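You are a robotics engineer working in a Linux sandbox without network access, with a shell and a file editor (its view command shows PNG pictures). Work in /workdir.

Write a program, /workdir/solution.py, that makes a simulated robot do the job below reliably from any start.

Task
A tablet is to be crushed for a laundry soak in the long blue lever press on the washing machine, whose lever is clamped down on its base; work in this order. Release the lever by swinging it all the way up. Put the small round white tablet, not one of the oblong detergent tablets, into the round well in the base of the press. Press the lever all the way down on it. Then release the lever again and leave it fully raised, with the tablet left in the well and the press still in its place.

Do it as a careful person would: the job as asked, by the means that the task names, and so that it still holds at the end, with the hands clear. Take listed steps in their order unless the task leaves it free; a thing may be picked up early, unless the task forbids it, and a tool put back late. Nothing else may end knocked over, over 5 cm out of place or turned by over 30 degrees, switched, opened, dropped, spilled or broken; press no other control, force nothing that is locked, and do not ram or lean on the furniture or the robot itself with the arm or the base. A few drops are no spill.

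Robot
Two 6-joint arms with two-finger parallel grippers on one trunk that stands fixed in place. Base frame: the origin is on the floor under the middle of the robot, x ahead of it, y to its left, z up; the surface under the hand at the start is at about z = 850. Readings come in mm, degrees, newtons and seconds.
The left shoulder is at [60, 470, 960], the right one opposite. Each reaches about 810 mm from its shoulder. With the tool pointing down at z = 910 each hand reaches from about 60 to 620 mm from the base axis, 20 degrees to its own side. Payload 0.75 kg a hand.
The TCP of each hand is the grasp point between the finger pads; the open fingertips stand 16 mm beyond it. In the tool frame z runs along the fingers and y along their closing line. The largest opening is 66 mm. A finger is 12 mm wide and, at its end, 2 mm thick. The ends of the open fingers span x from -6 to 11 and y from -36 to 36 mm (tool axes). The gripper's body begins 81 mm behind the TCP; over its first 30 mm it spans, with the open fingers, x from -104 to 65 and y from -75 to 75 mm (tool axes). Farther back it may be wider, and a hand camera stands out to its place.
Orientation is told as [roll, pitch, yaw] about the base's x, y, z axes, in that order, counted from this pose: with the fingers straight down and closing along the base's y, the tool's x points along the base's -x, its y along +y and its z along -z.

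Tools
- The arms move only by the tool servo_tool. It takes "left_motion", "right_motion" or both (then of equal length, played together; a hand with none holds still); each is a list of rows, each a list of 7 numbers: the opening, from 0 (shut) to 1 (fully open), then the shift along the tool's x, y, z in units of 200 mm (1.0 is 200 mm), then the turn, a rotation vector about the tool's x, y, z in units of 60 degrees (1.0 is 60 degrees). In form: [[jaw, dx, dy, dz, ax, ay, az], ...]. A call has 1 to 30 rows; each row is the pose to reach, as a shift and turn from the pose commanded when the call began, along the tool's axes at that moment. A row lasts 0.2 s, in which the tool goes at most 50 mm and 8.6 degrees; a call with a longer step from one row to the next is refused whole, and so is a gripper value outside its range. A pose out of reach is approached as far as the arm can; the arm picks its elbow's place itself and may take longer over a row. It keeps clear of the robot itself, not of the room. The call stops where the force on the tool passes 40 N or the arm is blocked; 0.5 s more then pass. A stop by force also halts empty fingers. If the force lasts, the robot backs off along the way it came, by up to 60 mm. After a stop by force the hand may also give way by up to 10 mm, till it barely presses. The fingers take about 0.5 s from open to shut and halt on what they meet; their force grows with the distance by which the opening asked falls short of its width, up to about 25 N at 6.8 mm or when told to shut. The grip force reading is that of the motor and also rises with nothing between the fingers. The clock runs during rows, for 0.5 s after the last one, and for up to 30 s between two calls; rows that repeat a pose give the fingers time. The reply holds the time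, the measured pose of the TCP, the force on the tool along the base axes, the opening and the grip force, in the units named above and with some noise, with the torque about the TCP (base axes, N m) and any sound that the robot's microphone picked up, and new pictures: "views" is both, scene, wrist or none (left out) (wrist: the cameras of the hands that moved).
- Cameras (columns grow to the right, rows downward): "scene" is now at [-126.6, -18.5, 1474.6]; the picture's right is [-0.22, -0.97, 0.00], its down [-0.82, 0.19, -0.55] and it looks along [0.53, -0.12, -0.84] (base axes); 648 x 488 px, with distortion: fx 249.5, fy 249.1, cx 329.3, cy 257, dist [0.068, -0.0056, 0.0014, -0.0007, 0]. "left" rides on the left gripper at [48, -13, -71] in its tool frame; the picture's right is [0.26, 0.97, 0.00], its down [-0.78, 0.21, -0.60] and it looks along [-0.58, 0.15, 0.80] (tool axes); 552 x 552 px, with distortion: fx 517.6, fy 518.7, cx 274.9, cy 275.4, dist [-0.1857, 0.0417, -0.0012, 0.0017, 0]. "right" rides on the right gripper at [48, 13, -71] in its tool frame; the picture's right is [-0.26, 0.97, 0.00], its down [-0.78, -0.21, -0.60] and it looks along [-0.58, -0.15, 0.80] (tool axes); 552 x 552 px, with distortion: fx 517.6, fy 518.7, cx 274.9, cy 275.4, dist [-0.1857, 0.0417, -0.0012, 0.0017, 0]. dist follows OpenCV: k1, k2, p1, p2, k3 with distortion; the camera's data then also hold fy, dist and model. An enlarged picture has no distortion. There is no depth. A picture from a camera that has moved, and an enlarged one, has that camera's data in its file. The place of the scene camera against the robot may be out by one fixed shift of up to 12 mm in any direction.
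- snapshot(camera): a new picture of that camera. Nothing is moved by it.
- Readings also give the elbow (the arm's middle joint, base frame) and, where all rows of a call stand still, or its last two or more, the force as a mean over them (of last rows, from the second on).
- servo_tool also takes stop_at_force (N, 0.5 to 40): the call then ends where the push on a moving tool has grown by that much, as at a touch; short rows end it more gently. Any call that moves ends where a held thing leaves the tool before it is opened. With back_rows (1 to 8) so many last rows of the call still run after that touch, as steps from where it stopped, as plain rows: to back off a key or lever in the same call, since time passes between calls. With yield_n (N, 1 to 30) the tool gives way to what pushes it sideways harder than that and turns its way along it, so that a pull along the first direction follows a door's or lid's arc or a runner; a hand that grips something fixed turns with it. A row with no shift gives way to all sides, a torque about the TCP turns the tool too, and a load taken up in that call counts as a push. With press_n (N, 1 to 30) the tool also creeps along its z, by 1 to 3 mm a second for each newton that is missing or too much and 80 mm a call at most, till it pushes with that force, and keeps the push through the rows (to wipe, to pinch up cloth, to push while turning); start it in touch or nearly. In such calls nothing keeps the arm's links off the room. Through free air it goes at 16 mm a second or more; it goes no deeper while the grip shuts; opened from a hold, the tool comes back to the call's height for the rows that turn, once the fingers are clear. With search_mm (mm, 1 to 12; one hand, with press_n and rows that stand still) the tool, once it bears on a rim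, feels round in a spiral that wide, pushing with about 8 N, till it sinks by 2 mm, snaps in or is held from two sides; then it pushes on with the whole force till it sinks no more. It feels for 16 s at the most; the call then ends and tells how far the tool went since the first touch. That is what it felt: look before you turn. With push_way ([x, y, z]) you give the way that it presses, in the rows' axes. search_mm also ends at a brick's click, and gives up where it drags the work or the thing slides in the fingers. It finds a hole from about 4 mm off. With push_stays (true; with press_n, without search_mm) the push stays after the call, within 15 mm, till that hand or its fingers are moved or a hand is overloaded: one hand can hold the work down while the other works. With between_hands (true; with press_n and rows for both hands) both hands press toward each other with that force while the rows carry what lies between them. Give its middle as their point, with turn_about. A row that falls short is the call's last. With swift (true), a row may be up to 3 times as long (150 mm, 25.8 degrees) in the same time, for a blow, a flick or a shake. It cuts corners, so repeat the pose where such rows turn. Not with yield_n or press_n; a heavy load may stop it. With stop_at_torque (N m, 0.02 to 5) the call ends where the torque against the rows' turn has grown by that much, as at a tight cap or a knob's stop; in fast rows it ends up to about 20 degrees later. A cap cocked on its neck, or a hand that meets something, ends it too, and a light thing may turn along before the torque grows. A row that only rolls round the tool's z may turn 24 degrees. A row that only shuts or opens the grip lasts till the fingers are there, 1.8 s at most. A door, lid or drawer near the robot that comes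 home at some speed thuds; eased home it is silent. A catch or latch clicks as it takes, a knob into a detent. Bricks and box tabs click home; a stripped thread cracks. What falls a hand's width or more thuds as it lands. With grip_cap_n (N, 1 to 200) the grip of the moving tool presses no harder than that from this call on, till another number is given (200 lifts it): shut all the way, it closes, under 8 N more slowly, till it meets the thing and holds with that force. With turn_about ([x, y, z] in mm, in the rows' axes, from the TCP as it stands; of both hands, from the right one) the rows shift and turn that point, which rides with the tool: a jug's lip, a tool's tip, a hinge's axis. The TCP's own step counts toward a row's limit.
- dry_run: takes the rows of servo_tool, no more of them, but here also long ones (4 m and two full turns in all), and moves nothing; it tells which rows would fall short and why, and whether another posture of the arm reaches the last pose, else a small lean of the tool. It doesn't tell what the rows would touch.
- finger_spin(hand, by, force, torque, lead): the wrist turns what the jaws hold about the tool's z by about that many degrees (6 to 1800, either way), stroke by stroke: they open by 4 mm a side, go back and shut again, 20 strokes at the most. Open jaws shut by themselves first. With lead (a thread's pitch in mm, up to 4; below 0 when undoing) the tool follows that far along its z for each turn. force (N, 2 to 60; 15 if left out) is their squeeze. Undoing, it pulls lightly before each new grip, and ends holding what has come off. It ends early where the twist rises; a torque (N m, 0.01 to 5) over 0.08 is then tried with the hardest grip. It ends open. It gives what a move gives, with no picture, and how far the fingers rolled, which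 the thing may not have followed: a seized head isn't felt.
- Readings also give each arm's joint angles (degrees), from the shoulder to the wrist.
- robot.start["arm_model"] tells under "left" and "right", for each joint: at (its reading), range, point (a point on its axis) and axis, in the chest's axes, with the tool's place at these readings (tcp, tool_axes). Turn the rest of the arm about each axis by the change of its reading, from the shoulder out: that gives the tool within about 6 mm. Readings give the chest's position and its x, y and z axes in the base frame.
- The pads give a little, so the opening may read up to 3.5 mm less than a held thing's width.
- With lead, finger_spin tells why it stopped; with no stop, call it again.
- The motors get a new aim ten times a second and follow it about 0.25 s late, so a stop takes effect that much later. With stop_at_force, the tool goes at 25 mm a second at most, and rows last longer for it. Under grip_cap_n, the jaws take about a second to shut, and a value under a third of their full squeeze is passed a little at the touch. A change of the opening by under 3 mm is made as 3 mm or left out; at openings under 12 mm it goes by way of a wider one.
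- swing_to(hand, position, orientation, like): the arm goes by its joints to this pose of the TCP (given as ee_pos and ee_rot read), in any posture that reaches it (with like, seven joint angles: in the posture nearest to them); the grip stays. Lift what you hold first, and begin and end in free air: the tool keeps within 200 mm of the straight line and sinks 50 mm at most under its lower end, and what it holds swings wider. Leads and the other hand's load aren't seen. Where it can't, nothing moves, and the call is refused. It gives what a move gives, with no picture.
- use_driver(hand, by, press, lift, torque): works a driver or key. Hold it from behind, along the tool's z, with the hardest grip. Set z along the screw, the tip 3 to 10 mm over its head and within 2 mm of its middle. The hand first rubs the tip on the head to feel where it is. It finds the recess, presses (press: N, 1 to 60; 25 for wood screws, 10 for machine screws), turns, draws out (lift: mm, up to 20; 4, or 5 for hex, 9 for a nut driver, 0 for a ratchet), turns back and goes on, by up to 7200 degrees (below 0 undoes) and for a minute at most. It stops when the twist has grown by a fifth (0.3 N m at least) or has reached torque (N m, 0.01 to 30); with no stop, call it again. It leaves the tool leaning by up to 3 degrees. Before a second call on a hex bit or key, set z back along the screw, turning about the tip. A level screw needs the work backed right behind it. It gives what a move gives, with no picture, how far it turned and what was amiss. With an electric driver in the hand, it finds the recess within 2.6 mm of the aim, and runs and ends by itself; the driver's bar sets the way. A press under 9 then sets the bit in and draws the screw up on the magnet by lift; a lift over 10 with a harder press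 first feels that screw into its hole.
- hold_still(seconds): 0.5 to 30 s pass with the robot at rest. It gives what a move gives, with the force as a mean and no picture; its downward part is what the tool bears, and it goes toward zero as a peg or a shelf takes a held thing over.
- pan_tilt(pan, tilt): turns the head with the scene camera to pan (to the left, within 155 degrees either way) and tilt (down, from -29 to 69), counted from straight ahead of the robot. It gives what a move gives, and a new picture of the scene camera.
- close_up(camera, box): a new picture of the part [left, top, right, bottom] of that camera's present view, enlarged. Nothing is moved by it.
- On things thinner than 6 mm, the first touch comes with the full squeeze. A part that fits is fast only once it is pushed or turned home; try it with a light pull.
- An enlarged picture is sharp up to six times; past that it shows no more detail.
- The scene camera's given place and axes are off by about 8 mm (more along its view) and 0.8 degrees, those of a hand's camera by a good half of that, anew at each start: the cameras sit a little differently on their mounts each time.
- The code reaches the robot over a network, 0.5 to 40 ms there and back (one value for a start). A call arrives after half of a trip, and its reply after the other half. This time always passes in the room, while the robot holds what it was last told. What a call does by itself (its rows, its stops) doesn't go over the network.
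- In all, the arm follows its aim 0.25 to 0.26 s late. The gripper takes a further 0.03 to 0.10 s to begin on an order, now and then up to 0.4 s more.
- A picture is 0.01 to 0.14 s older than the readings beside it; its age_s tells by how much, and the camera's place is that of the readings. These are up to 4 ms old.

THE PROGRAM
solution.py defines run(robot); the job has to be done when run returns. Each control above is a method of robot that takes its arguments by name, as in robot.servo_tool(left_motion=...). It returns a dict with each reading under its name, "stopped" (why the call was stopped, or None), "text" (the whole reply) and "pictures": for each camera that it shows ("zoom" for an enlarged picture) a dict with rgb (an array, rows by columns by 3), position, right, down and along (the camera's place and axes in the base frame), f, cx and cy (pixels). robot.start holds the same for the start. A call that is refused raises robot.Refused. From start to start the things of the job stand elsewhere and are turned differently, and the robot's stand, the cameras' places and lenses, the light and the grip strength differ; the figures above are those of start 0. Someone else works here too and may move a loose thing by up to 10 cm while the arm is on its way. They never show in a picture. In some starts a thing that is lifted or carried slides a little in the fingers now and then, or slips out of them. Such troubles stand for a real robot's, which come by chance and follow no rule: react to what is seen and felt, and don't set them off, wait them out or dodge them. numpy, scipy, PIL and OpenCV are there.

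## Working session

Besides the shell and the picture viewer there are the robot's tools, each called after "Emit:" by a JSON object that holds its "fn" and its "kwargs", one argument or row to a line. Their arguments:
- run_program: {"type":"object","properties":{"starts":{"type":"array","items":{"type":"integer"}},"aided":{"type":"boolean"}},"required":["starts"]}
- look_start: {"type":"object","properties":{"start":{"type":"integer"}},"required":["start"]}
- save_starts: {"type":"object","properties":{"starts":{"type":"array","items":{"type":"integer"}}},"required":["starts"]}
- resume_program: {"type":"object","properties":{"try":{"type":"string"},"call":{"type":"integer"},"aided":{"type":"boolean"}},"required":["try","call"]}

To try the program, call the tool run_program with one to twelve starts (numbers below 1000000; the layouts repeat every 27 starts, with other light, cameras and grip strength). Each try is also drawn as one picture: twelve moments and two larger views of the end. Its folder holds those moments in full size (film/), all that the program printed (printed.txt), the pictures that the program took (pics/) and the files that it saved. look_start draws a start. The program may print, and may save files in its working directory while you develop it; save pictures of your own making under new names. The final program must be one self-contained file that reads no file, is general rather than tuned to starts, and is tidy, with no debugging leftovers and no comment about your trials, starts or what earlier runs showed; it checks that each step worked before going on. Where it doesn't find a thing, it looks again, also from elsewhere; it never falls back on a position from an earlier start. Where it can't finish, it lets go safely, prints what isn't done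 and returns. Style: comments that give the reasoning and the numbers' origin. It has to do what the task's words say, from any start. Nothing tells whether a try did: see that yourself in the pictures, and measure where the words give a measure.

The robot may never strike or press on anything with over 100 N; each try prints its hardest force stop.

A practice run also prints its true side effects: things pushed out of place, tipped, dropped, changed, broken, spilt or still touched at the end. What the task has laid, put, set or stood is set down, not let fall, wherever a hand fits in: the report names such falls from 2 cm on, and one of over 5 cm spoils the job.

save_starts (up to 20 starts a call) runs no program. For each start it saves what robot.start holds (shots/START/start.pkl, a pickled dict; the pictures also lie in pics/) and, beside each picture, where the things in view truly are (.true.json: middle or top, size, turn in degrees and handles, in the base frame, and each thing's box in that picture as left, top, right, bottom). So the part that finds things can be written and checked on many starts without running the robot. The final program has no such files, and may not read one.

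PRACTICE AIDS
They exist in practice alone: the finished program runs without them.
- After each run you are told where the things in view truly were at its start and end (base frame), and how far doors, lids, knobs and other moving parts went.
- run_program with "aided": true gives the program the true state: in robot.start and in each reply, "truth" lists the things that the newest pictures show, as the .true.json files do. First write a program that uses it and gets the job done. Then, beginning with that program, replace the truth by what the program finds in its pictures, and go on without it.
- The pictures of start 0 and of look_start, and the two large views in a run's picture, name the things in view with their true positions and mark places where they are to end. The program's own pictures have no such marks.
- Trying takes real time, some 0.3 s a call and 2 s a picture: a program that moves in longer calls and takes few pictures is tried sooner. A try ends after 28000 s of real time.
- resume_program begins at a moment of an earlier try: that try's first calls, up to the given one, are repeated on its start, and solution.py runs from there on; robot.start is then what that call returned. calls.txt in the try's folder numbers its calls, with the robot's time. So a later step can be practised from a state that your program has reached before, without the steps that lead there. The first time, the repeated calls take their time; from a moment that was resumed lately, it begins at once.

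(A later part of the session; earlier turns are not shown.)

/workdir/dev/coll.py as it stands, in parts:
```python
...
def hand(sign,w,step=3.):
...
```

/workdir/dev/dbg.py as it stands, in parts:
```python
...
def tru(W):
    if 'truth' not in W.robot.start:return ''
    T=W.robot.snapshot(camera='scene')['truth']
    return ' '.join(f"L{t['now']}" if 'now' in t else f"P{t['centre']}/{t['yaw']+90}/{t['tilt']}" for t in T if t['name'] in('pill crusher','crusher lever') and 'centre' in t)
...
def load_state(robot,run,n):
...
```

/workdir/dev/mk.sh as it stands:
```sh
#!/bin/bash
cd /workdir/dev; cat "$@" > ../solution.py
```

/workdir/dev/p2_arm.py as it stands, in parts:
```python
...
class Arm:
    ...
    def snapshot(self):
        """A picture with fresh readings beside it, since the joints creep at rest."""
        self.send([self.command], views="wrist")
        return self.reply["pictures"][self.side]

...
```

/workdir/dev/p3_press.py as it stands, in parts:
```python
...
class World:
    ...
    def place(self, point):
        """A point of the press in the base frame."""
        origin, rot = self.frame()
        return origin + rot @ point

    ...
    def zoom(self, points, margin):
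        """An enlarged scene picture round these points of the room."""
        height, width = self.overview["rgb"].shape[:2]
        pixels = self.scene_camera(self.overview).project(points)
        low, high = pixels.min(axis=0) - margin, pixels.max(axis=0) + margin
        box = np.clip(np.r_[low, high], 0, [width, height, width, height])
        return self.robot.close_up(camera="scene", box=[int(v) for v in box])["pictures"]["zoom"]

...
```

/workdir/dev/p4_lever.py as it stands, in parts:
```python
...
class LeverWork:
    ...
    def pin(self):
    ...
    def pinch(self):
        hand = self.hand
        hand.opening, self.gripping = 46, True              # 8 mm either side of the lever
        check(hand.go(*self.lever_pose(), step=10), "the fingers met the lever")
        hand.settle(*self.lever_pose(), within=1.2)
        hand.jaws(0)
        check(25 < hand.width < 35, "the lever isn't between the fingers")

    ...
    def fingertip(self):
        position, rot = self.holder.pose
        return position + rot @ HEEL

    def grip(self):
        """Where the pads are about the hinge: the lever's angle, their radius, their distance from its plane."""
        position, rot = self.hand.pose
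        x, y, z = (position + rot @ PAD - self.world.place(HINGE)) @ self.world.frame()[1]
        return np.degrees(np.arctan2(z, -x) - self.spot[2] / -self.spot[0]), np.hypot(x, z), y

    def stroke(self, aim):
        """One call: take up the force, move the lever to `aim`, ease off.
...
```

Emit:
{"fn": "run_program", "kwargs": {
  "starts": [1,2],
  "aided": true
}}

```text
start 1: the program ran to its end; ended at 108 s after 78 calls; force stops 0; side effects: none; picture: runs/033_start1/film.png
truly, at the start (base frame, mm): crusher lever middle [437.0, -5.0, 885.0], turned to 0.0 degrees (shut -100.0, open 0.0); tablet middle [430.0, -125.0, 879.0], turned 90.0 degrees; pill crusher top [470.0, -5.0, 863.0], turned -90.0 degrees; gall soap bar middle [430.0, -125.0, 863.0], turned 90.0 degrees; button middle [450.0, 95.0, 852.0], turned 90.0 degrees; pill crusher middle [440.0, -5.0, 872.0], turned -90.0 degrees; washing machine program dial middle [299.0, -115.0, 776.0], turned to -0.0 degrees (shut 0.0, open 315.0); washing machine soap drawer middle [390.0, 66.0, 770.0], slid to 0.0 (shut 0.0, open 200.0); dosing cup middle [600.0, 135.0, 880.0], turned 90.0 degrees; tumble dryer start button middle [287.0, 255.0, 760.0], slid to -0.0 (shut 0.0, open 2.0); washing machine power button middle [307.0, -270.0, 760.0], slid to -0.0 (shut 0.0, open 2.0); sponge middle [500.0, -330.0, 866.0]; bottle cap middle [700.0, 15.0, 1063.0], turned -90.0 degrees; cleaning cloth middle [468.0, 352.0, 853.0], its own corners [[579.0, 238.0, 854.0], [584.0, 455.0, 853.0], [364.0, 462.0, 854.0], [359.0, 244.0, 853.0]], 100% lying open
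truly, at the end (base frame, mm): crusher lever middle [453.0, -4.0, 930.0], turned to -32.8 degrees (shut -100.0, open 0.0); tablet middle [430.0, -125.0, 879.0], turned 90.0 degrees; pill crusher top [473.0, -4.0, 863.0], turned -88.0 degrees; sponge middle [500.0, -330.0, 866.0]; cleaning cloth middle [468.0, 352.0, 853.0], its own corners [[579.0, 238.0, 854.0], [584.0, 455.0, 853.0], [364.0, 462.0, 854.0], [359.0, 244.0, 853.0]], 100% lying open; gall soap bar middle [430.0, -125.0, 863.0], turned 90.0 degrees; button middle [450.0, 95.0, 852.0], turned 90.0 degrees; dosing cup middle [600.0, 135.0, 880.0], turned 90.0 degrees; spray bottle trigger middle [807.0, -268.0, 1075.0], turned to -0.0 degrees (shut 0.0, open 20.0); bottle cap middle [700.0, 15.0, 1063.0], turned -90.0 degrees; detergent tablet middle [699.0, -235.0, 861.0], turned 102.0 degrees; washing machine power button middle [307.0, -270.0, 760.0], slid to -0.0 (shut 0.0, open 2.0); tumble dryer start button middle [287.0, 255.0, 760.0], slid to -0.0 (shut 0.0, open 2.0); tumble dryer power button middle [287.0, 360.0, 760.0], slid to -0.0 (shut 0.0, open 2.0); washing machine start button middle [307.0, -375.0, 760.0], slid to -0.0 (shut 0.0, open 2.0); pill crusher middle [443.0, -5.0, 872.0], turned -88.0 degrees
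truly, parts that move: crusher lever turns from -100 (shut) to 0 (open) degrees: 0 at the start, -33 to 0 on the way, -32.8 at the end; washing machine program dial turns from 0 (shut) to 315 (open) degrees: -0 at the start, -0 to -0 on the way, -0 at the end; washing machine soap drawer slides from 0 (shut) to 200 (open) mm: 0 at the start, 0 to 0 on the way, 0 at the end; tumble dryer start button slides from 0 (shut) to 2 (open) mm: -0 at the start, -0 to -0 on the way, -0 at the end; washing machine power button slides from 0 (shut) to 2 (open) mm: -0 at the start, -0 to -0 on the way, -0 at the end; tumble dryer power button slides from 0 (shut) to 2 (open) mm: -0 at the start, -0 to -0 on the way, -0 at the end; washing machine start button slides from 0 (shut) to 2 (open) mm: -0 at the start, -0 to -0 on the way, -0 at the end; spray bottle trigger turns from 0 (shut) to 20 (open) degrees: -0 at the start, -0 to -0 on the way, -0 at the end
  1s 169/170 z6 a-0.3 [438.8 -12.8  -0.3];[14] f=16.0 [  2.  -4. -20.] 0.1>12.6 at=[ 11.6 176.5  -1.7] w=29.4 | H [-0.8  0.4 -0.1] [-2.4 -1.1 13.6] L-11.5 P[440.0, -4.0, 872.0]/1.0/0
f=17.1 [  0.  -6. -22.] 11.3>25.0 at=[ 23.3 175.3  -0.3] w=29.4 | H [ 1.2  1.  -0.1] [ 4.1 -4.8 14.1] L-23.1 P[442.0, -4.0, 872.0]/1.0/0
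[49] f=18.9 [ -1.  -7. -25.] 22.8>34.2 at=[ 34.  176.4  -0.5] w=29.6 | H [ 0.5 -0.1  0.1] [ 8.3 -9.4 13.1] L-33.0 P[443.0, -5.0, 872.0]/2.0/0
  10r BAD 48/84 z1 a33.1 [437.9  -3.1   2.1]
SLIP the press isn't where it was
  11s 165/173 z1 a30.7 [438.9  -4.6   1.7];

start 2: the program ran to its end; ended at 457 s after 329 calls; force stops 1, the hardest at 40 N; side effects: pill crusher was pushed out of place; picture: runs/033_start2/film.png
truly, at the start (base frame, mm): crusher lever middle [437.0, 25.0, 885.0], turned to 0.0 degrees (shut -100.0, open 0.0); tablet middle [430.0, -95.0, 879.0], turned 90.0 degrees; pill crusher top [470.0, 25.0, 863.0], turned -90.0 degrees; gall soap bar middle [430.0, -95.0, 863.0], turned 90.0 degrees; button middle [450.0, 125.0, 852.0], turned 90.0 degrees; pill crusher middle [440.0, 25.0, 872.0], turned -90.0 degrees; washing machine program dial middle [299.0, -65.0, 776.0], turned to -0.0 degrees (shut 0.0, open 315.0); sponge middle [500.0, -280.0, 866.0]; washing machine soap drawer middle [390.0, 116.0, 770.0], slid to 0.0 (shut 0.0, open 200.0); washing machine power button middle [307.0, -220.0, 760.0], slid to -0.0 (shut 0.0, open 2.0); tumble dryer start button middle [287.0, 305.0, 760.0], slid to -0.0 (shut 0.0, open 2.0); dosing cup middle [600.0, 165.0, 880.0], turned 90.0 degrees; washing machine start button middle [307.0, -325.0, 760.0], slid to -0.0 (shut 0.0, open 2.0)
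truly, at the end (base frame, mm): crusher lever middle [579.0, 1.0, 968.0], turned to -95.9 degrees (shut -100.0, open 0.0); tablet middle [430.0, -95.0, 879.0], turned 90.0 degrees; pill crusher top [523.0, 14.0, 863.0], turned -103.0 degrees; sponge middle [500.0, -280.0, 866.0]; cleaning cloth middle [468.0, 402.0, 853.0], its own corners [[579.0, 288.0, 854.0], [584.0, 505.0, 853.0], [364.0, 512.0, 854.0], [359.0, 294.0, 853.0]], 100% lying open; button middle [450.0, 125.0, 852.0], turned 90.0 degrees; gall soap bar middle [430.0, -95.0, 863.0], turned 90.0 degrees; dosing cup middle [601.0, 162.0, 880.0], turned 90.0 degrees; bottle cap middle [700.0, 45.0, 1063.0], turned -90.0 degrees; spray bottle trigger middle [807.0, -238.0, 1075.0], turned to -0.0 degrees (shut 0.0, open 20.0); detergent tablet middle [699.0, -205.0, 861.0], turned 102.0 degrees; pill crusher middle [494.0, 20.0, 872.0], turned -103.0 degrees; spray bottle middle [800.0, -275.0, 985.0], turned -100.0 degrees; washing machine soap drawer middle [390.0, 116.0, 770.0], slid to 0.0 (shut 0.0, open 200.0); detergent tablet middle [699.0, -145.0, 861.0], turned 108.0 degrees; tablet tub middle [720.0, -175.0, 872.0], turned 90.0 degrees
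truly, parts that move: crusher lever turns from -100 (shut) to 0 (open) degrees: 0 at the start, -97.4 to 0 on the way, -95.9 at the end; washing machine program dial turns from 0 (shut) to 315 (open) degrees: -0 at the start, -0 to -0 on the way, -0 at the end; washing machine soap drawer slides from 0 (shut) to 200 (open) mm: 0 at the start, 0 to 0 on the way, 0 at the end; washing machine power button slides from 0 (shut) to 2 (open) mm: -0 at the start, -0 to -0 on the way, -0 at the end; tumble dryer start button slides from 0 (shut) to 2 (open) mm: -0 at the start, -0 to -0 on the way, -0 at the end; washing machine start button slides from 0 (shut) to 2 (open) mm: -0 at the start, -0 to -0 on the way, -0 at the end; tumble dryer power button slides from 0 (shut) to 2 (open) mm: -0 at the start, -0 to -0 on the way, -0 at the end; spray bottle trigger turns from 0 (shut) to 20 (open) degrees: -0 at the start, -0 to -0 on the way, -0 at the end
  1s 167/170 z7 a-0.7 [434.9  26.1   0.6];[14] f=16.0 [  2.  -4. -20.] 0.2>12.6 at=[ 10.3 174.2  -1. ] w=29.3 | H [-1.  -0.3  0.1] [ 7.1 -7.8 15.5] L-9.9 P[440.0, 26.0, 872.0]/1.0/0
f=18.6 [  1.  -5. -23.] 9.6>17.4 at=[ 17.6 174.6  -1.5] w=29.5 | H [ 0.8  1.2 -0.1] [ 8.5 -7.4 15.7] L-17.4 P[441.0, 25.0, 872.0]/1.0/0
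f=18.3 [  0.  -6. -23.] 17.5>25.0 at=[ 24.9 174.6  -1.9] w=29.7 | H [0.2 0.5 0.2] [ 2.6 -4.5 13.2] L-24.0 P[442.0, 24.0, 872.0]/1.0/0
[62] f=18.4 [ -1.  -7. -24.] 23.4>34.6 at=[ 34.3 176.2  -0.6] w=29.7 | H [1.6 0.6 0.3] [ 13.  -11.7  14.6] L-33.5 P[444.0, 24.0, 872.0]/2.0/0
f=18.8 [ -2.  -8. -25.] 34.0>45.3 at=[ 44.1 174.3  -1.2] w=29.6 | H [ 0.7  1.1 -0. ] [ 10.6 -10.5  13.1] L-42.8 P[444.0, 24.0, 872.0]/1.0/0
f=20.1 [ -3.  -8. -27.] 42.4>49.9 at=[ 49.9 173.5  -1.6] w=29.6 | H [-0.5 -0.2 -0.2] [ 4.3 -5.  14. ] L-48.6 P[444.0, 24.0, 872.0]/1.0/0
f=20.2 [ -3.  -9. -27.] 48.7>57.0 at=[ 56.9 172.5  -1.5] w=29.5 | H [-0.6  1.   0. ] [ 7.1 -8.1 12.1] L-54.8 P[447.0, 25.0, 872.0]/2.0/0
  16s 209/227 z1 a55.9 [449.1  19.4   2.3];[139] f=20.3 [ -4.   9. -27.] 54.8>66.1 at=[ 64.1 170.2  -3.3] w=29.5 | H [ 0.1 -1.4 -0.1] [ 6.8  8.1 15.1] L-59.5 P[460.0, 20.0, 872.0]/-6.0/0
  21r 45/62 z19 a64.1 [459.4  18.8  -4.7];[162] f=22.6 [ -6.  10. -27.] 60.8>73.9 at=[ 75.  175.   -0.5] w=29.5 | H [-2.9  1.6  0. ] [-1.8  3.6 12.3] L-68.9 P[468.0, 20.0, 872.0]/-8.0/0
[185] f=21.4 [ -5.  10. -27.] 70.4>80.4 at=[ 80.7 177.1   1.3] w=30.1 | H [-1.7  1.1 -0.2] [-1.8  0.5 13.6] L-74.1 P[480.0, 20.0, 872.0]/-11.0/0
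[211] f=21.0 [ -3.   9. -27.] 76.2>88.0 at=[ 87.2 179.4   2.3] w=29.4 | H [ 1.  -0.8 -0.1] [ 2.8  3.7 13.1] L-79.9 P[491.0, 19.0, 872.0]/-13.0/0
[233] f=21.9 [ -3.   9. -27.] 81.9>90.9 at=[ 90.7 182.    3.9] w=29.0 | H [-0.  -0.8 -0.1] [ 3.7  5.1 12.7] L-85.9 P[492.0, 20.0, 872.0]/-13.0/0
[259] f=22.1 [ -0.   7. -27.] 87.8>104.0 at=[102.5 181.9   5.6] w=28.0 | H [ 3.  -2.5 -0. ] [17.4 15.7 15.5] L-97.1 P[496.0, 18.0, 872.0]/-11.0/0
  38s 216/230 z10 a98.7 [498.   13.4 -11.2];[298] stopped in row 5 (left hand): the force on the tool passed its limit at 40 N (the readings are from after the stop); the commanded pose is now the measured one
f=19.3 [  2.   2. -27.] 100.8>89.8 at=[ 98.9 174.4   2.4] w=27.4 | H [-3.4  1.5  2.1] [-5.5  4.3  0.1] L-96.0 P[491.0, 21.0, 873.0]/-12.0/0
SLIP a stroke was stopped
  43s 219/229 z9 a97.6 [496.2  15.7 -12.8];
```

```bash
cd /workdir/dev; cat > e22.py <<'E'
_play=play
def run(robot):
    global play
    W,job=load_state(robot,'033_start2',162);hand,holder=job.hand,job.holder
    job.pin();job.pinch();tip=job.fingertip();print(tru(W),tip-W.place([0,0,0]))
    def split(moves,**o):
        if len(moves)<2:return _play(moves,**o)
        for a,b in((0,3),(3,7),(7,11),(11,13),(13,15)):
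            ok=_play({k:v[a:b] for k,v in moves.items()})
            print(b,np.round(job.grip(),1),hand.force,'| H',job.fingertip()-tip,holder.force,tru(W))
            if b in(7,11):W.zoom([W.place([x,y,z]) for x in(-110,110) for y in(-60,60) for z in(0,100)],5);holder.snapshot()
            if not ok:break
        return ok
    play=split
    job.stroke(73.9)
    W.robot.pan_tilt(pan=120,tilt=0)
E
./mk.sh p1_geo.py p2_arm.py p3_press.py p4_lever.py dbg.py e22.py
```

```text
(no output)
```

Emit:
{"fn": "resume_program", "kwargs": {
  "try": "033_start2",
  "call": 162,
  "aided": true
}}

```text
start 2: the program ran to its end; ended at 254 s after 30 calls; force stops 0; side effects: pill crusher is still touched; crusher lever is still touched; picture: runs/034_start2/film.png
truly, at the start (base frame, mm): crusher lever middle [437.0, 25.0, 885.0], turned to 0.0 degrees (shut -100.0, open 0.0); tablet middle [430.0, -95.0, 879.0], turned 90.0 degrees; pill crusher top [470.0, 25.0, 863.0], turned -90.0 degrees; gall soap bar middle [430.0, -95.0, 863.0], turned 90.0 degrees; button middle [450.0, 125.0, 852.0], turned 90.0 degrees; pill crusher middle [440.0, 25.0, 872.0], turned -90.0 degrees; washing machine program dial middle [299.0, -65.0, 776.0], turned to -0.0 degrees (shut 0.0, open 315.0); sponge middle [500.0, -280.0, 866.0]; washing machine soap drawer middle [390.0, 116.0, 770.0], slid to 0.0 (shut 0.0, open 200.0); washing machine power button middle [307.0, -220.0, 760.0], slid to -0.0 (shut 0.0, open 2.0); tumble dryer start button middle [287.0, 305.0, 760.0], slid to -0.0 (shut 0.0, open 2.0); dosing cup middle [600.0, 165.0, 880.0], turned 90.0 degrees; washing machine start button middle [307.0, -325.0, 760.0], slid to -0.0 (shut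 0.0, open 2.0)
truly, at the end (base frame, mm): crusher lever middle [516.0, 14.0, 963.0], turned to -69.1 degrees (shut -100.0, open 0.0); tablet middle [430.0, -95.0, 879.0], turned 90.0 degrees; pill crusher top [496.0, 17.0, 863.0], turned -98.0 degrees; pill crusher middle [466.0, 21.0, 872.0], turned -98.0 degrees; gall soap bar middle [430.0, -95.0, 863.0], turned 90.0 degrees; button middle [450.0, 125.0, 852.0], turned 90.0 degrees; bottle cap middle [700.0, 45.0, 1063.0], turned -90.0 degrees; laundry liquid bottle middle [700.0, 45.0, 959.0], turned -90.0 degrees; dosing cup middle [600.0, 165.0, 880.0], turned 90.0 degrees; washer tap middle [833.0, 0.0, 1020.0], turned to 90.0 degrees (shut 0.0, open 90.0); tablet tub middle [720.0, -175.0, 872.0], turned 90.0 degrees; detergent tablet middle [741.0, -145.0, 861.0], turned 96.0 degrees; spray bottle middle [800.0, -275.0, 985.0], turned -100.0 degrees
truly, parts that move: crusher lever turns from -100 (shut) to 0 (open) degrees: 0 at the start, -69.2 to 0 on the way, -69.1 at the end; washing machine program dial turns from 0 (shut) to 315 (open) degrees: -0 at the start, -0 to -0 on the way, -0 at the end; washing machine soap drawer slides from 0 (shut) to 200 (open) mm: 0 at the start, 0 to 0 on the way, 0 at the end; washing machine power button slides from 0 (shut) to 2 (open) mm: -0 at the start, -0 to -0 on the way, -0 at the end; tumble dryer start button slides from 0 (shut) to 2 (open) mm: -0 at the start, -0 to -0 on the way, -0 at the end; washing machine start button slides from 0 (shut) to 2 (open) mm: -0 at the start, -0 to -0 on the way, -0 at the end; tumble dryer power button slides from 0 (shut) to 2 (open) mm: -0 at the start, -0 to -0 on the way, -0 at the end; washer tap turns from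 0 (shut) to 90 (open) degrees: 90 at the start, 90 to 90 on the way, 90 at the end
[162] L-59.1 P[459.0, 19.0, 872.0]/-6.0/0 [-59.  -14.1  12.6]
3 [ 61.4 175.    2. ] [-22.4  13.7  -8.8] | H [-1.9  1.6 -0.3] [17.9  6.9 25.5] L-59.6 P[459.0, 22.0, 872.0]/-6.0/0
7 [ 67.9 174.4   3. ] [ -7.3 -25.6  -9.6] | H [-2.5  2.  -0.3] [16.6  6.4 24.4] L-64.8 P[463.0, 22.0, 872.0]/-7.0/0
11 [ 73.8 174.2   2.8] [-19.   -6.8  -0.8] | H [-3.1  2.6 -0.2] [14.4  2.9 22.6] L-69.1 P[468.0, 22.0, 872.0]/-8.0/0
13 [ 74.2 174.3   2.7] [ 0.4 -7.4  6. ] | H [-3.4  2.  -0.3] [ 8.   5.7 16.9] L-69.2 P[468.0, 22.0, 872.0]/-8.0/0
15 [ 73.7 174.7   2.4] [  8.9 -10.8   8.8] | H [-4.7  1.7 -0. ] [-1.9  2.4 11.4] L-69.2 P[467.0, 21.0, 872.0]/-8.0/0
f=22.6 [ -6.  10. -27.] 60.8>73.9 at=[ 75.3 173.4   1.2] w=29.6 | H [-4.7  1.7 -0. ] [-1.9  2.4 11.4] L-69.2 P[467.0, 21.0, 872.0]/-8.0/0
```

```bash
cd /workdir/dev; ls -la; cat mk.sh; cat p1_geo.py; cat p2_arm.py
```

```text
total 54568
drwxr-xr-x 2 agent agent     4096 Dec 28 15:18 .
drwxr-xr-x 7 agent agent     4096 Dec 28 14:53 ..
-rw-r--r-- 1 agent agent 26819759 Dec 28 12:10 V.pkl
-rw-r--r-- 1 agent agent 28718222 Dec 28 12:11 V3.pkl
-rw-r--r-- 1 agent agent     1241 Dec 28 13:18 an10.py
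-rw-r--r-- 1 agent agent     1012 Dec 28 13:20 an11.py
-rw-r--r-- 1 agent agent      570 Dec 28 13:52 an12.py
-rw-r--r-- 1 agent agent     1235 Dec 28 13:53 an13.py
-rw-r--r-- 1 agent agent     2278 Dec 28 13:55 an14.py
-rw-r--r-- 1 agent agent     1983 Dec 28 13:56 an15.py
-rw-r--r-- 1 agent agent     1233 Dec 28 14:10 an16.py
-rw-r--r-- 1 agent agent      966 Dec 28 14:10 an17.py
-rw-r--r-- 1 agent agent      688 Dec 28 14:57 an18.py
-rw-r--r-- 1 agent agent      899 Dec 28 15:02 an19.py
-rw-r--r-- 1 agent agent      525 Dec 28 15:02 an20.py
-rw-r--r-- 1 agent agent      751 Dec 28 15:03 an21.py
-rw-r--r-- 1 agent agent     1113 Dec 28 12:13 an3.py
-rw-r--r-- 1 agent agent      837 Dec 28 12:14 an4.py
-rw-r--r-- 1 agent agent      977 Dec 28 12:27 an5.py
-rw-r--r-- 1 agent agent     1088 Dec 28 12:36 an6.py
-rw-r--r-- 1 agent agent     1004 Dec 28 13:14 an7.py
-rw-r--r-- 1 agent agent     1088 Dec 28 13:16 an8.py
-rw-r--r-- 1 agent agent     1491 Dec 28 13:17 an9.py
-rw-r--r-- 1 agent agent     3438 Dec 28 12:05 base.py
-rw-r--r-- 1 agent agent      922 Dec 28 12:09 cal1.py
-rw-r--r-- 1 agent agent     2926 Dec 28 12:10 cal2.py
-rw-r--r-- 1 agent agent     3194 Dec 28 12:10 cal3.py
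-rw-r--r-- 1 agent agent     3022 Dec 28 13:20 coll.py
-rw-r--r-- 1 agent agent     3581 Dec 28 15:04 dbg.py
-rw-r--r-- 1 agent agent      850 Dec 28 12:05 e1.py
-rw-r--r-- 1 agent agent     4479 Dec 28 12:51 e10.py
-rw-r--r-- 1 agent agent     3913 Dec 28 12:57 e11.py
-rw-r--r-- 1 agent agent     3466 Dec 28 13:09 e12.py
-rw-r--r-- 1 agent agent     2131 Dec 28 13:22 e13.py
-rw-r--r-- 1 agent agent     1319 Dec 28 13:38 e13f.py
-rw-r--r-- 1 agent agent     1980 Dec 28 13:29 e14.py
-rw-r--r-- 1 agent agent     2113 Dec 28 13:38 e15.py
-rw-r--r-- 1 agent agent     2162 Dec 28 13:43 e16.py
-rw-r--r-- 1 agent agent      494 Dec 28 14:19 e17.py
-rw-r--r-- 1 agent agent      689 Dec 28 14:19 e18.py
-rw-r--r-- 1 agent agent     1032 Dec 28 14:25 e19.py
-rw-r--r-- 1 agent agent     1129 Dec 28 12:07 e2.py
-rw-r--r-- 1 agent agent      603 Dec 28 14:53 e20.py
-rw-r--r-- 1 agent agent     1590 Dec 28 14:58 e21.py
-rw-r--r-- 1 agent agent      734 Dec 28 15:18 e22.py
-rw-r--r-- 1 agent agent      662 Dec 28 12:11 e3.py
-rw-r--r-- 1 agent agent     1604 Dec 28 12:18 e4.py
-rw-r--r-- 1 agent agent     2090 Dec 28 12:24 e5.py
-rw-r--r-- 1 agent agent     2660 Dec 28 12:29 e6.py
-rw-r--r-- 1 agent agent     3005 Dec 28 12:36 e7.py
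-rw-r--r-- 1 agent agent     3210 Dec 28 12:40 e8.py
-rw-r--r-- 1 agent agent     3873 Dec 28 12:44 e9.py
-rw-r--r-- 1 agent agent     2853 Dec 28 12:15 fing.py
-rw-r--r-- 1 agent agent     2564 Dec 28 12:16 fing2.py
-rw-r--r-- 1 agent agent      838 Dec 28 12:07 kin.py
-rwxr-xr-x 1 agent agent       55 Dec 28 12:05 mk.sh
-rw-r--r-- 1 agent agent      379 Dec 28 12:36 off.py
-rw-r--r-- 1 agent agent     4618 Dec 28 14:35 p1_geo.py
-rw-r--r-- 1 agent agent    13072 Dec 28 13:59 p2_arm.py
-rw-r--r-- 1 agent agent    15328 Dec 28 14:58 p3_press.py
-rw-r--r-- 1 agent agent    13940 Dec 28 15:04 p4_lever.py
-rw-r--r-- 1 agent agent     3910 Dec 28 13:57 p4_old.py
-rw-r--r-- 1 agent agent    13363 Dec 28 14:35 p4_old2.py
-rw-r--r-- 1 agent agent     1368 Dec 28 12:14 reach.py
-rw-r--r-- 1 agent agent     2059 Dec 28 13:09 setup12.py
-rw-r--r-- 1 agent agent      836 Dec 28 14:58 t_look.py
-rw-r--r-- 1 agent agent      387 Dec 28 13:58 t_rough.py
-rw-r--r-- 1 agent agent      463 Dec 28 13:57 t_rough2.py
-rw-r--r-- 1 agent agent     4273 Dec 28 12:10 vis0.py
#!/bin/bash
cd /workdir/dev; cat "$@" > ../solution.py
from itertools import product

import cv2
import numpy as np
from scipy.ndimage import gaussian_filter, map_coordinates
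from scipy.optimize import least_squares

# ------------------------------------------------------------------ geometry
# Millimetres and degrees throughout. A pose is (position, rotation matrix).

UP = np.array([0.0, 0.0, 1.0])
TOOL_DOWN = np.diag([-1.0, 1.0, -1.0])      # the tool's axes at roll = pitch = yaw = 0
TOP_Z = 850.0                               # top of the washing machine


class Trouble(Exception):
    """A step that can't be finished; the text says what isn't done."""


def turn(x=0.0, y=0.0, z=0.0):
    """Rotation matrix of a rotation vector."""
    return cv2.Rodrigues(np.radians([x, y, z]))[0]


def rotvec(rot):
    return np.degrees(cv2.Rodrigues(np.ascontiguousarray(rot))[0].ravel())


def unit(v):
    return v / np.maximum(np.linalg.norm(v, axis=-1, keepdims=True), 1e-9)


def from_rpy(rpy):
    return turn(z=rpy[2]) @ turn(y=rpy[1]) @ turn(x=rpy[0]) @ TOOL_DOWN


def to_rpy(rot):
    m = rot @ TOOL_DOWN
    return np.degrees([np.arctan2(m[2, 1], m[2, 2]), -np.arcsin(m[2, 0]), np.arctan2(m[1, 0], m[0, 0])])


def leaning(tilt, heading):
    """Tool axes with the fingers `tilt` off straight down, pointing toward `heading`.

    The jaws close level and the camera is on the upper side, from where it
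    looks down past the fingertips at the work.
    """
    return turn(z=heading) @ turn(y=-tilt) @ TOOL_DOWN @ turn(z=180)


class Camera:
    """A picture with its lens and a pose (columns of `axes`: right, down, along)."""

    def __init__(self, picture, position=None, axes=None):
        self.picture = picture
        self.position = np.array(picture["position"], float) if position is None else position
        self.axes = np.column_stack([picture[k] for k in ("right", "down", "along")]) if axes is None else axes
        self.focal = np.array([picture["f"], picture.get("fy", picture["f"])], float)
        self.centre = np.array([picture["cx"], picture["cy"]], float)
        self.dist = np.array(picture.get("dist", np.zeros(5)), float)

    def nudged(self, error, about=None):
        """The camera shifted by error[:3] and turned by error[3:] about a point (its own place)."""
        about = self.position if about is None else about
        rot = turn(*error[3:])
        return Camera(self.picture, about + rot @ (self.position - about) + error[:3], rot @ self.axes)

    def within(self, origin, rot):
        """The same camera, told in the frame that has this pose."""
        return Camera(self.picture, (self.position - origin) @ rot, rot.T @ self.axes)

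    def project(self, points):
        local = (np.atleast_2d(points) - self.position) @ self.axes
        x, y = (local[:, :2] / np.maximum(local[:, 2:], 1.0)).T
        k1, k2, p1, p2, k3 = self.dist
        r2 = x * x + y * y
        k = 1 + r2 * (k1 + r2 * (k2 + r2 * k3))
        bent = np.column_stack([x * k + 2 * p1 * x * y + p2 * (r2 + 2 * x * x),
                                y * k + p1 * (r2 + 2 * y * y) + 2 * p2 * x * y])
        return bent * self.focal + self.centre

    def on_level(self, pixels, z):
        """The points at height z that these pixels show."""
        bent = (np.atleast_2d(pixels).astype(float) - self.centre) / self.focal
        flat = cv2.undistortPoints(bent[:, None], np.eye(3), self.dist)[:, 0]
        rays = np.column_stack([flat, np.ones(len(flat))]) @ self.axes.T
        return self.position + rays * ((z - self.position[2]) / np.minimum(rays[:, 2:], -1e-3))


def sample(image, pixels, outside=np.nan):
    return map_coordinates(image, [pixels[..., 1], pixels[..., 0]], order=1, cval=outside)


def find_steps(image, pixels, normals, reach, least, allowed):
    """Seek along each normal, within `reach` pixels, the steepest rise of `image`.

    allowed(before, after) gets the pixels 4 px either side of each candidate.
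    Returns which normals met a rise of `least` per pixel, and where.
    """
    offsets = np.arange(-reach - 1, reach + 1.5)
    line = pixels[:, None] + normals[:, None] * offsets[:, None]
    slope = np.nan_to_num(np.gradient(sample(image, line), axis=1))
    side = 4 * normals[:, None]
    score = np.where(allowed(line - side, line + side), slope, 0)
    best = score[:, 1:-1].argmax(axis=1) + 1
    rows = np.arange(len(best))
    a, b, c = slope[rows, best - 1], slope[rows, best], slope[rows, best + 1]
    found = (score[rows, best] > least) & (b >= a) & (b >= c)
    peak = offsets[best] + 0.5 * (a - c) / np.minimum(a - 2 * b + c, -1e-6)
    return found, pixels + normals * peak[:, None]


# ------------------------------------------------------------------ the arms

FULL_OPEN = 66.0
# Each joint is a spring with friction. Unloaded, its command lies SAG beyond
# its reading, and DRAG farther in the direction in which it last moved
# (measured with slow staircase moves).
SAG = np.array([0.0, -1.5, -0.05, 0.0, 0.0, 0.0])
DRAG = np.array([0.2, 1.2, 0.45, 0.2, 0.3, 0.2])
STIFFNESS = np.array([2.5, 3.4, 4.7, 0.9, 2.0, 2.0])        # N m a degree: force readings against lags
# Outline of a fingertip as the hand camera sees it: tool x, distance outward
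# from the gripping face, tool z (fitted to pictures of the open hand).
FINGER_OUTLINE = np.array([[11.9, 6.7, -2.0], [7.9, 0.0, 16.0], [-2.5, 0.0, 16.0], [-6.7, 0.0, -9.0]])
HEEL = np.array([-2.5, 0.0, 16.0])          # its corner away from the camera: lowest when the hand leans
# High up and off to its own side, an arm hides nothing from the scene camera.
PARK = np.array([25.0, -10.0, 85.0, 0.0, 75.0, 40.0])


def play(moves, **options):
    """Play joint commands as rows: equally many for each arm in `moves`. False if the robot stopped the call."""
    arms = list(moves)
    path = [np.array([arm.command for arm in arms])]
    for step in np.stack([moves[arm] for arm in arms], axis=1):
        last, size = path[-1], 0
        for arm, before, after in zip(arms, last, step):
            (p0, r0), (p1, r1) = arm.forward(before), arm.forward(after)
            size = max(size, np.linalg.norm(p1 - p0) / 45, np.linalg.norm(rotvec(r1 @ r0.T)) / 7.5)
        path += list(np.linspace(last, step, int(size) + 2)[1:])        # within a row's 50 mm and 8.6 degrees
    for first in range(1, len(path), 30):
        chunk, motions = np.array(path[first:first + 30]), {}
        for arm, commands in zip(arms, chunk.transpose(1, 0, 2)):
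            p0, r0 = arm.forward(arm.command)
            rows = [[arm.opening / FULL_OPEN, *((p - p0) @ r0 / 200), *(rotvec(r0.T @ r) / 60)]
                    for p, r in map(arm.forward, commands)]
            motions[arm.side + "_motion"] = np.array(rows).tolist()
            arm.command = commands[-1]
        reply = arms[0].robot.servo_tool(**motions, **options)
        for arm in arms:
            arm.read(reply)
            if reply["stopped"]:
                arm.command = arm.q + SAG
        if reply["stopped"]:
            print(reply["stopped"])
            return False
    return True


class Arm:
    """One arm, driven in joint space so that its friction can be allowed for.

    `offset` is the estimate of true minus read joint angles; the poses given
    to and returned by this class are true ones.
    """

    JOINTS = [0, 1, 3, 4, 5, 6]             # the third of the seven readings is a dummy

    def __init__(self, robot, side):
        self.robot, self.side = robot, side
        self.sign = 1 if side == "left" else -1
        model = robot.start["arm_model"][side]
        chest = np.array(robot.start["chest axes"]).T
        origin = np.array(robot.start["chest position"])
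        self.at = np.array(model["at"])[self.JOINTS]
        self.limits = np.array(model["range"])[self.JOINTS].T + [[4], [-4]]
        self.points = np.array(model["point"])[self.JOINTS] @ chest.T + origin
        self.axes = unit(np.array(model["axis"])[self.JOINTS] @ chest.T)
        self.tcp = chest @ model["tcp"] + origin
        u, _, vt = np.linalg.svd(chest @ np.array(model["tool_axes"]).T)
        self.tool = u @ vt
        self.shoulder = self.points[1]
        self.offset = np.zeros(6)
        self.opening = FULL_OPEN
        self.read(robot.start)
        self.command = self.q + SAG
        self.mount = Camera(robot.start["pictures"][side]).within(*self.forward(self.q))

    def read(self, reply):
        """Take in a reply. The tool's pose is told more finely than the joints, so they are refined by it."""
        self.reply = reply
        rough = np.array(reply[self.side + "_joint angles"])[self.JOINTS]
        told = np.array(reply[self.side + "_ee_pos"]), from_rpy(reply[self.side + "_ee_rot"])
        self.q = self.inverse(*told, rough, bounded=False)[0]
        self.width = reply[self.side + "_gripper_width"]
        self.force = np.array(reply[self.side + "_wrist_force"], float)

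    def forward(self, q, jacobian=False):
        rot, shift, axes, points = np.eye(3), np.zeros(3), [], []
        for axis, point, angle in zip(self.axes, self.points, q - self.at):
            axes.append(rot @ axis)
            points.append(rot @ point + shift)
            rot = rot @ turn(*(axis * angle))
            shift = points[-1] - rot @ point
        tcp = rot @ self.tcp + shift
        if not jacobian:
            return tcp, rot @ self.tool
        return tcp, rot @ self.tool, np.hstack([np.radians(np.cross(axes, tcp - np.array(points))), axes]).T

    def inverse(self, position, rot, q, bounded=True):
        """Joint angles near q for a pose, and by how much they miss it (a degree counts as 2 mm)."""
        weight = np.array([1, 1, 1, 2, 2, 2.0])
        for _ in range(40):
            now, now_rot, jac = self.forward(q, jacobian=True)
            miss = np.r_[position - now, rotvec(rot @ now_rot.T)] * weight
            jac = jac * weight[:, None]
            step = np.linalg.solve(jac.T @ jac + 0.02 * np.eye(6), jac.T @ miss)
            if np.abs(step).max() < 0.005:
                break
            q = q + step * min(1, 15 / np.abs(step).max())
            if bounded:
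                q = np.clip(q, *self.limits)
        return q, np.linalg.norm(miss)

    def joints_for(self, position, rot, near=None):
        """Joint readings at which the tool truly has this pose, and the miss."""
        q, miss = self.inverse(np.asarray(position, float), rot, (self.q if near is None else near) + self.offset)
        return q - self.offset, miss

    def posture_for(self, position, rot):
        """Joint readings for a pose far from the present one; the wrist roll may lie anywhere between its stops."""
        way = position - self.shoulder
        pan = np.degrees(np.arctan2(-self.sign * way[1], way[0]))
        q, miss = min((self.joints_for(position, rot, np.array([pan, 30, 70, 0, 60, roll]))
                       for roll in (-120, -40, 40, 120)), key=lambda found: found[1] + 0.01 * abs(found[0][3]))
        if miss > 6:
            raise Trouble(f"the {self.side} hand can't reach {np.round(position)}")
        return q

    @property
    def pose(self):
        return self.forward(self.q + self.offset)

    def camera(self, picture, offset=None):
        position, rot = self.forward(self.q + (self.offset if offset is None else offset))
        return Camera(picture, position + rot @ self.mount.position, rot @ self.mount.axes)

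    def snapshot(self):
        """A picture with fresh readings beside it, since the joints creep at rest."""
        self.send([self.command], views="wrist")
        return self.reply["pictures"][self.side]

    def send(self, commands, **options):
        return play({self: commands}, **options)

    def strain(self, q, force, at=(0, 0, 0)):
        """How far the commands must lie beyond the joints for a point of the tool to push with this force."""
        _, rot, jac = self.forward(q + self.offset, jacobian=True)
        return (np.degrees(jac[:3]).T @ force + jac[3:].T @ np.cross(rot @ at, force)) / 1000 / STIFFNESS

    def follow(self, poses, **options):
        """Pass through true poses, one a row, each joint led by the lag that its direction of travel needs."""
        path = [self.q]
        for position, rot in poses:
            q, miss = self.joints_for(position, rot, path[-1])
            if miss > 6:
                raise Trouble(f"the {self.side} hand can't reach {np.round(position)}")
            path.append(q)
        return self.track(path[1:], **options)

    def travel(self, goal, **options):
        """Straight move in joint space, 3 degrees a row (7 for the wrist roll)."""
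        rows = int((np.abs(goal - self.q) / [3, 3, 4, 5, 5, 7]).max()) + 1
        return self.track(np.linspace(self.q, goal, rows + 1)[1:], **options)

    def track(self, path, **options):
        q, lag, commands = self.q, self.command - self.q, []
        for ahead in path:
            # A tenth of the dead zone's travel is enough to call it a reversal.
            lag = np.clip(lag + 10 * (ahead - q), SAG - DRAG, SAG + DRAG)
            commands.append(ahead + lag)
            q = ahead
        return self.send(commands + commands[-1:], **options)

    def go(self, position, rot=None, step=20.0, **options):
        """Straight move, `step` mm a row."""
        p0, r0 = self.pose
        swing = np.zeros(3) if rot is None else rotvec(rot @ r0.T)
        rows = int(max(np.linalg.norm(position - p0) / step, np.linalg.norm(swing) / 5)) + 1
        return self.follow([(p0 + (position - p0) * k, turn(*(swing * k)) @ r0)
                            for k in np.arange(1, rows + 1) / rows], **options)

    def settle(self, position, rot, within=1.0, tries=6):
        """Trim the pose by the readings. A joint that must reverse gets most of its dead zone at once."""
        goal = self.joints_for(position, rot)[0]
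        for _ in range(tries):
            if np.linalg.norm(self.pose[0] - position) < within:
                return True
            error, lag = goal - self.q, self.command - self.q
            way = np.sign(error) * (np.abs(error) > 0.05)
            lag = np.where(way * (lag - SAG) < 0.7 * DRAG * np.abs(way), SAG + 0.7 * DRAG * way, lag)
            lag = np.clip(lag, SAG - 1.3 * DRAG - 0.3, SAG + 1.3 * DRAG + 0.3)
            if not self.send([goal + lag] * 2):
                break
        return np.linalg.norm(self.pose[0] - position) < within

    def jaws(self, opening, rows=4, **options):
        self.opening = float(np.clip(opening, 0, FULL_OPEN))
        return self.send([self.command] * rows, **options)

    def swing(self, q):
        """Joint move through free air. Its goal is absolute, so the commanded pose is known again after it."""
        position, rot = self.forward(q)
        self.read(self.robot.swing_to(hand=self.side, position=position.tolist(), orientation=to_rpy(rot).tolist(),
                                      like=np.insert(q, 2, 0.0).tolist()))
        self.command = q

    def park(self):
        self.opening = FULL_OPEN
        self.travel(PARK)
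        self.swing(PARK)

    def finger_lines(self, width):
        """Points on the outline of both fingertips, and the outline's direction at them."""
        points, ways = [], []
        for side in (-1, 1):
            corners = (FINGER_OUTLINE + [0, width / 2, 0]) * [1, side, 1]
            for a, b, count in zip(corners, corners[1:], (10, 5, 10)):
                points += [a + (b - a) * t for t in np.linspace(0.15, 0.85, count)]
                ways += [side * (b - a)] * count
        return np.array(points), np.array(ways)

    def find_mount(self, pictures):
        """Measure where the camera sits against the fingertips, from pictures of the open hand.

        The mount is off by several millimetres, more than the tablet is
        thick. The fingers are black in every picture, so the brightest of all
        shows them against something light.
        """
        bright = gaussian_filter(np.max([p["rgb"].max(axis=2) for p in pictures], axis=0).astype(float), 1)
        points, ways = self.finger_lines(self.width)
        error, spread = np.zeros(6), np.array([3.5, 3.0, 5.0, 0.3, 0.3, 0.3])
        for reach in (50, 25, 12, 6):
            camera = self.mount.nudged(error)
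            pixels = camera.project(points)
            normals = unit(camera.project(points + 0.01 * ways) - pixels) @ [[0, 1], [-1, 0]]
            found, edges = find_steps(bright, pixels, normals, reach, 6,
                                      lambda a, b: (sample(bright, a) < 105) & (sample(bright, b) > 90))

            def misfit(e):
                return np.r_[((self.mount.nudged(e).project(points) - edges) * normals).sum(axis=1)[found], e / spread]

            error = least_squares(misfit, error, loss="soft_l1", f_scale=reach / 6).x
        fitting = (np.abs(misfit(error)[:-6]) < 2).sum()
        if fitting >= 35:
            self.mount = self.mount.nudged(error)
        return fitting >= 35

    def finger_mask(self, shape):
        """Where the fingers cover the picture, with 6 px to spare."""
        mask = np.zeros(shape, np.uint8)
        for side in (-1, 1):
            root = [[24, 0, -40], [24, 28, -40], [-14, 0, -50], [-14, 28, -50]]
            corners = (np.vstack([FINGER_OUTLINE, root]) + [0, self.width / 2, 0]) * [1, side, 1]
            between = np.vstack([corners[[1, 2]].repeat(4, axis=0) * (1 - t) + np.tile(corners[4:], (2, 1)) * t
                                 for t in (0.3, 0.5, 0.7)])
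            pixels = self.mount.project(np.vstack([corners[:4], between]))
            cv2.fillConvexPoly(mask, cv2.convexHull(np.clip(pixels, -3000, 3000).astype(np.int32)), 1)
        return cv2.dilate(mask, np.ones((13, 13), np.uint8)).astype(float)
```

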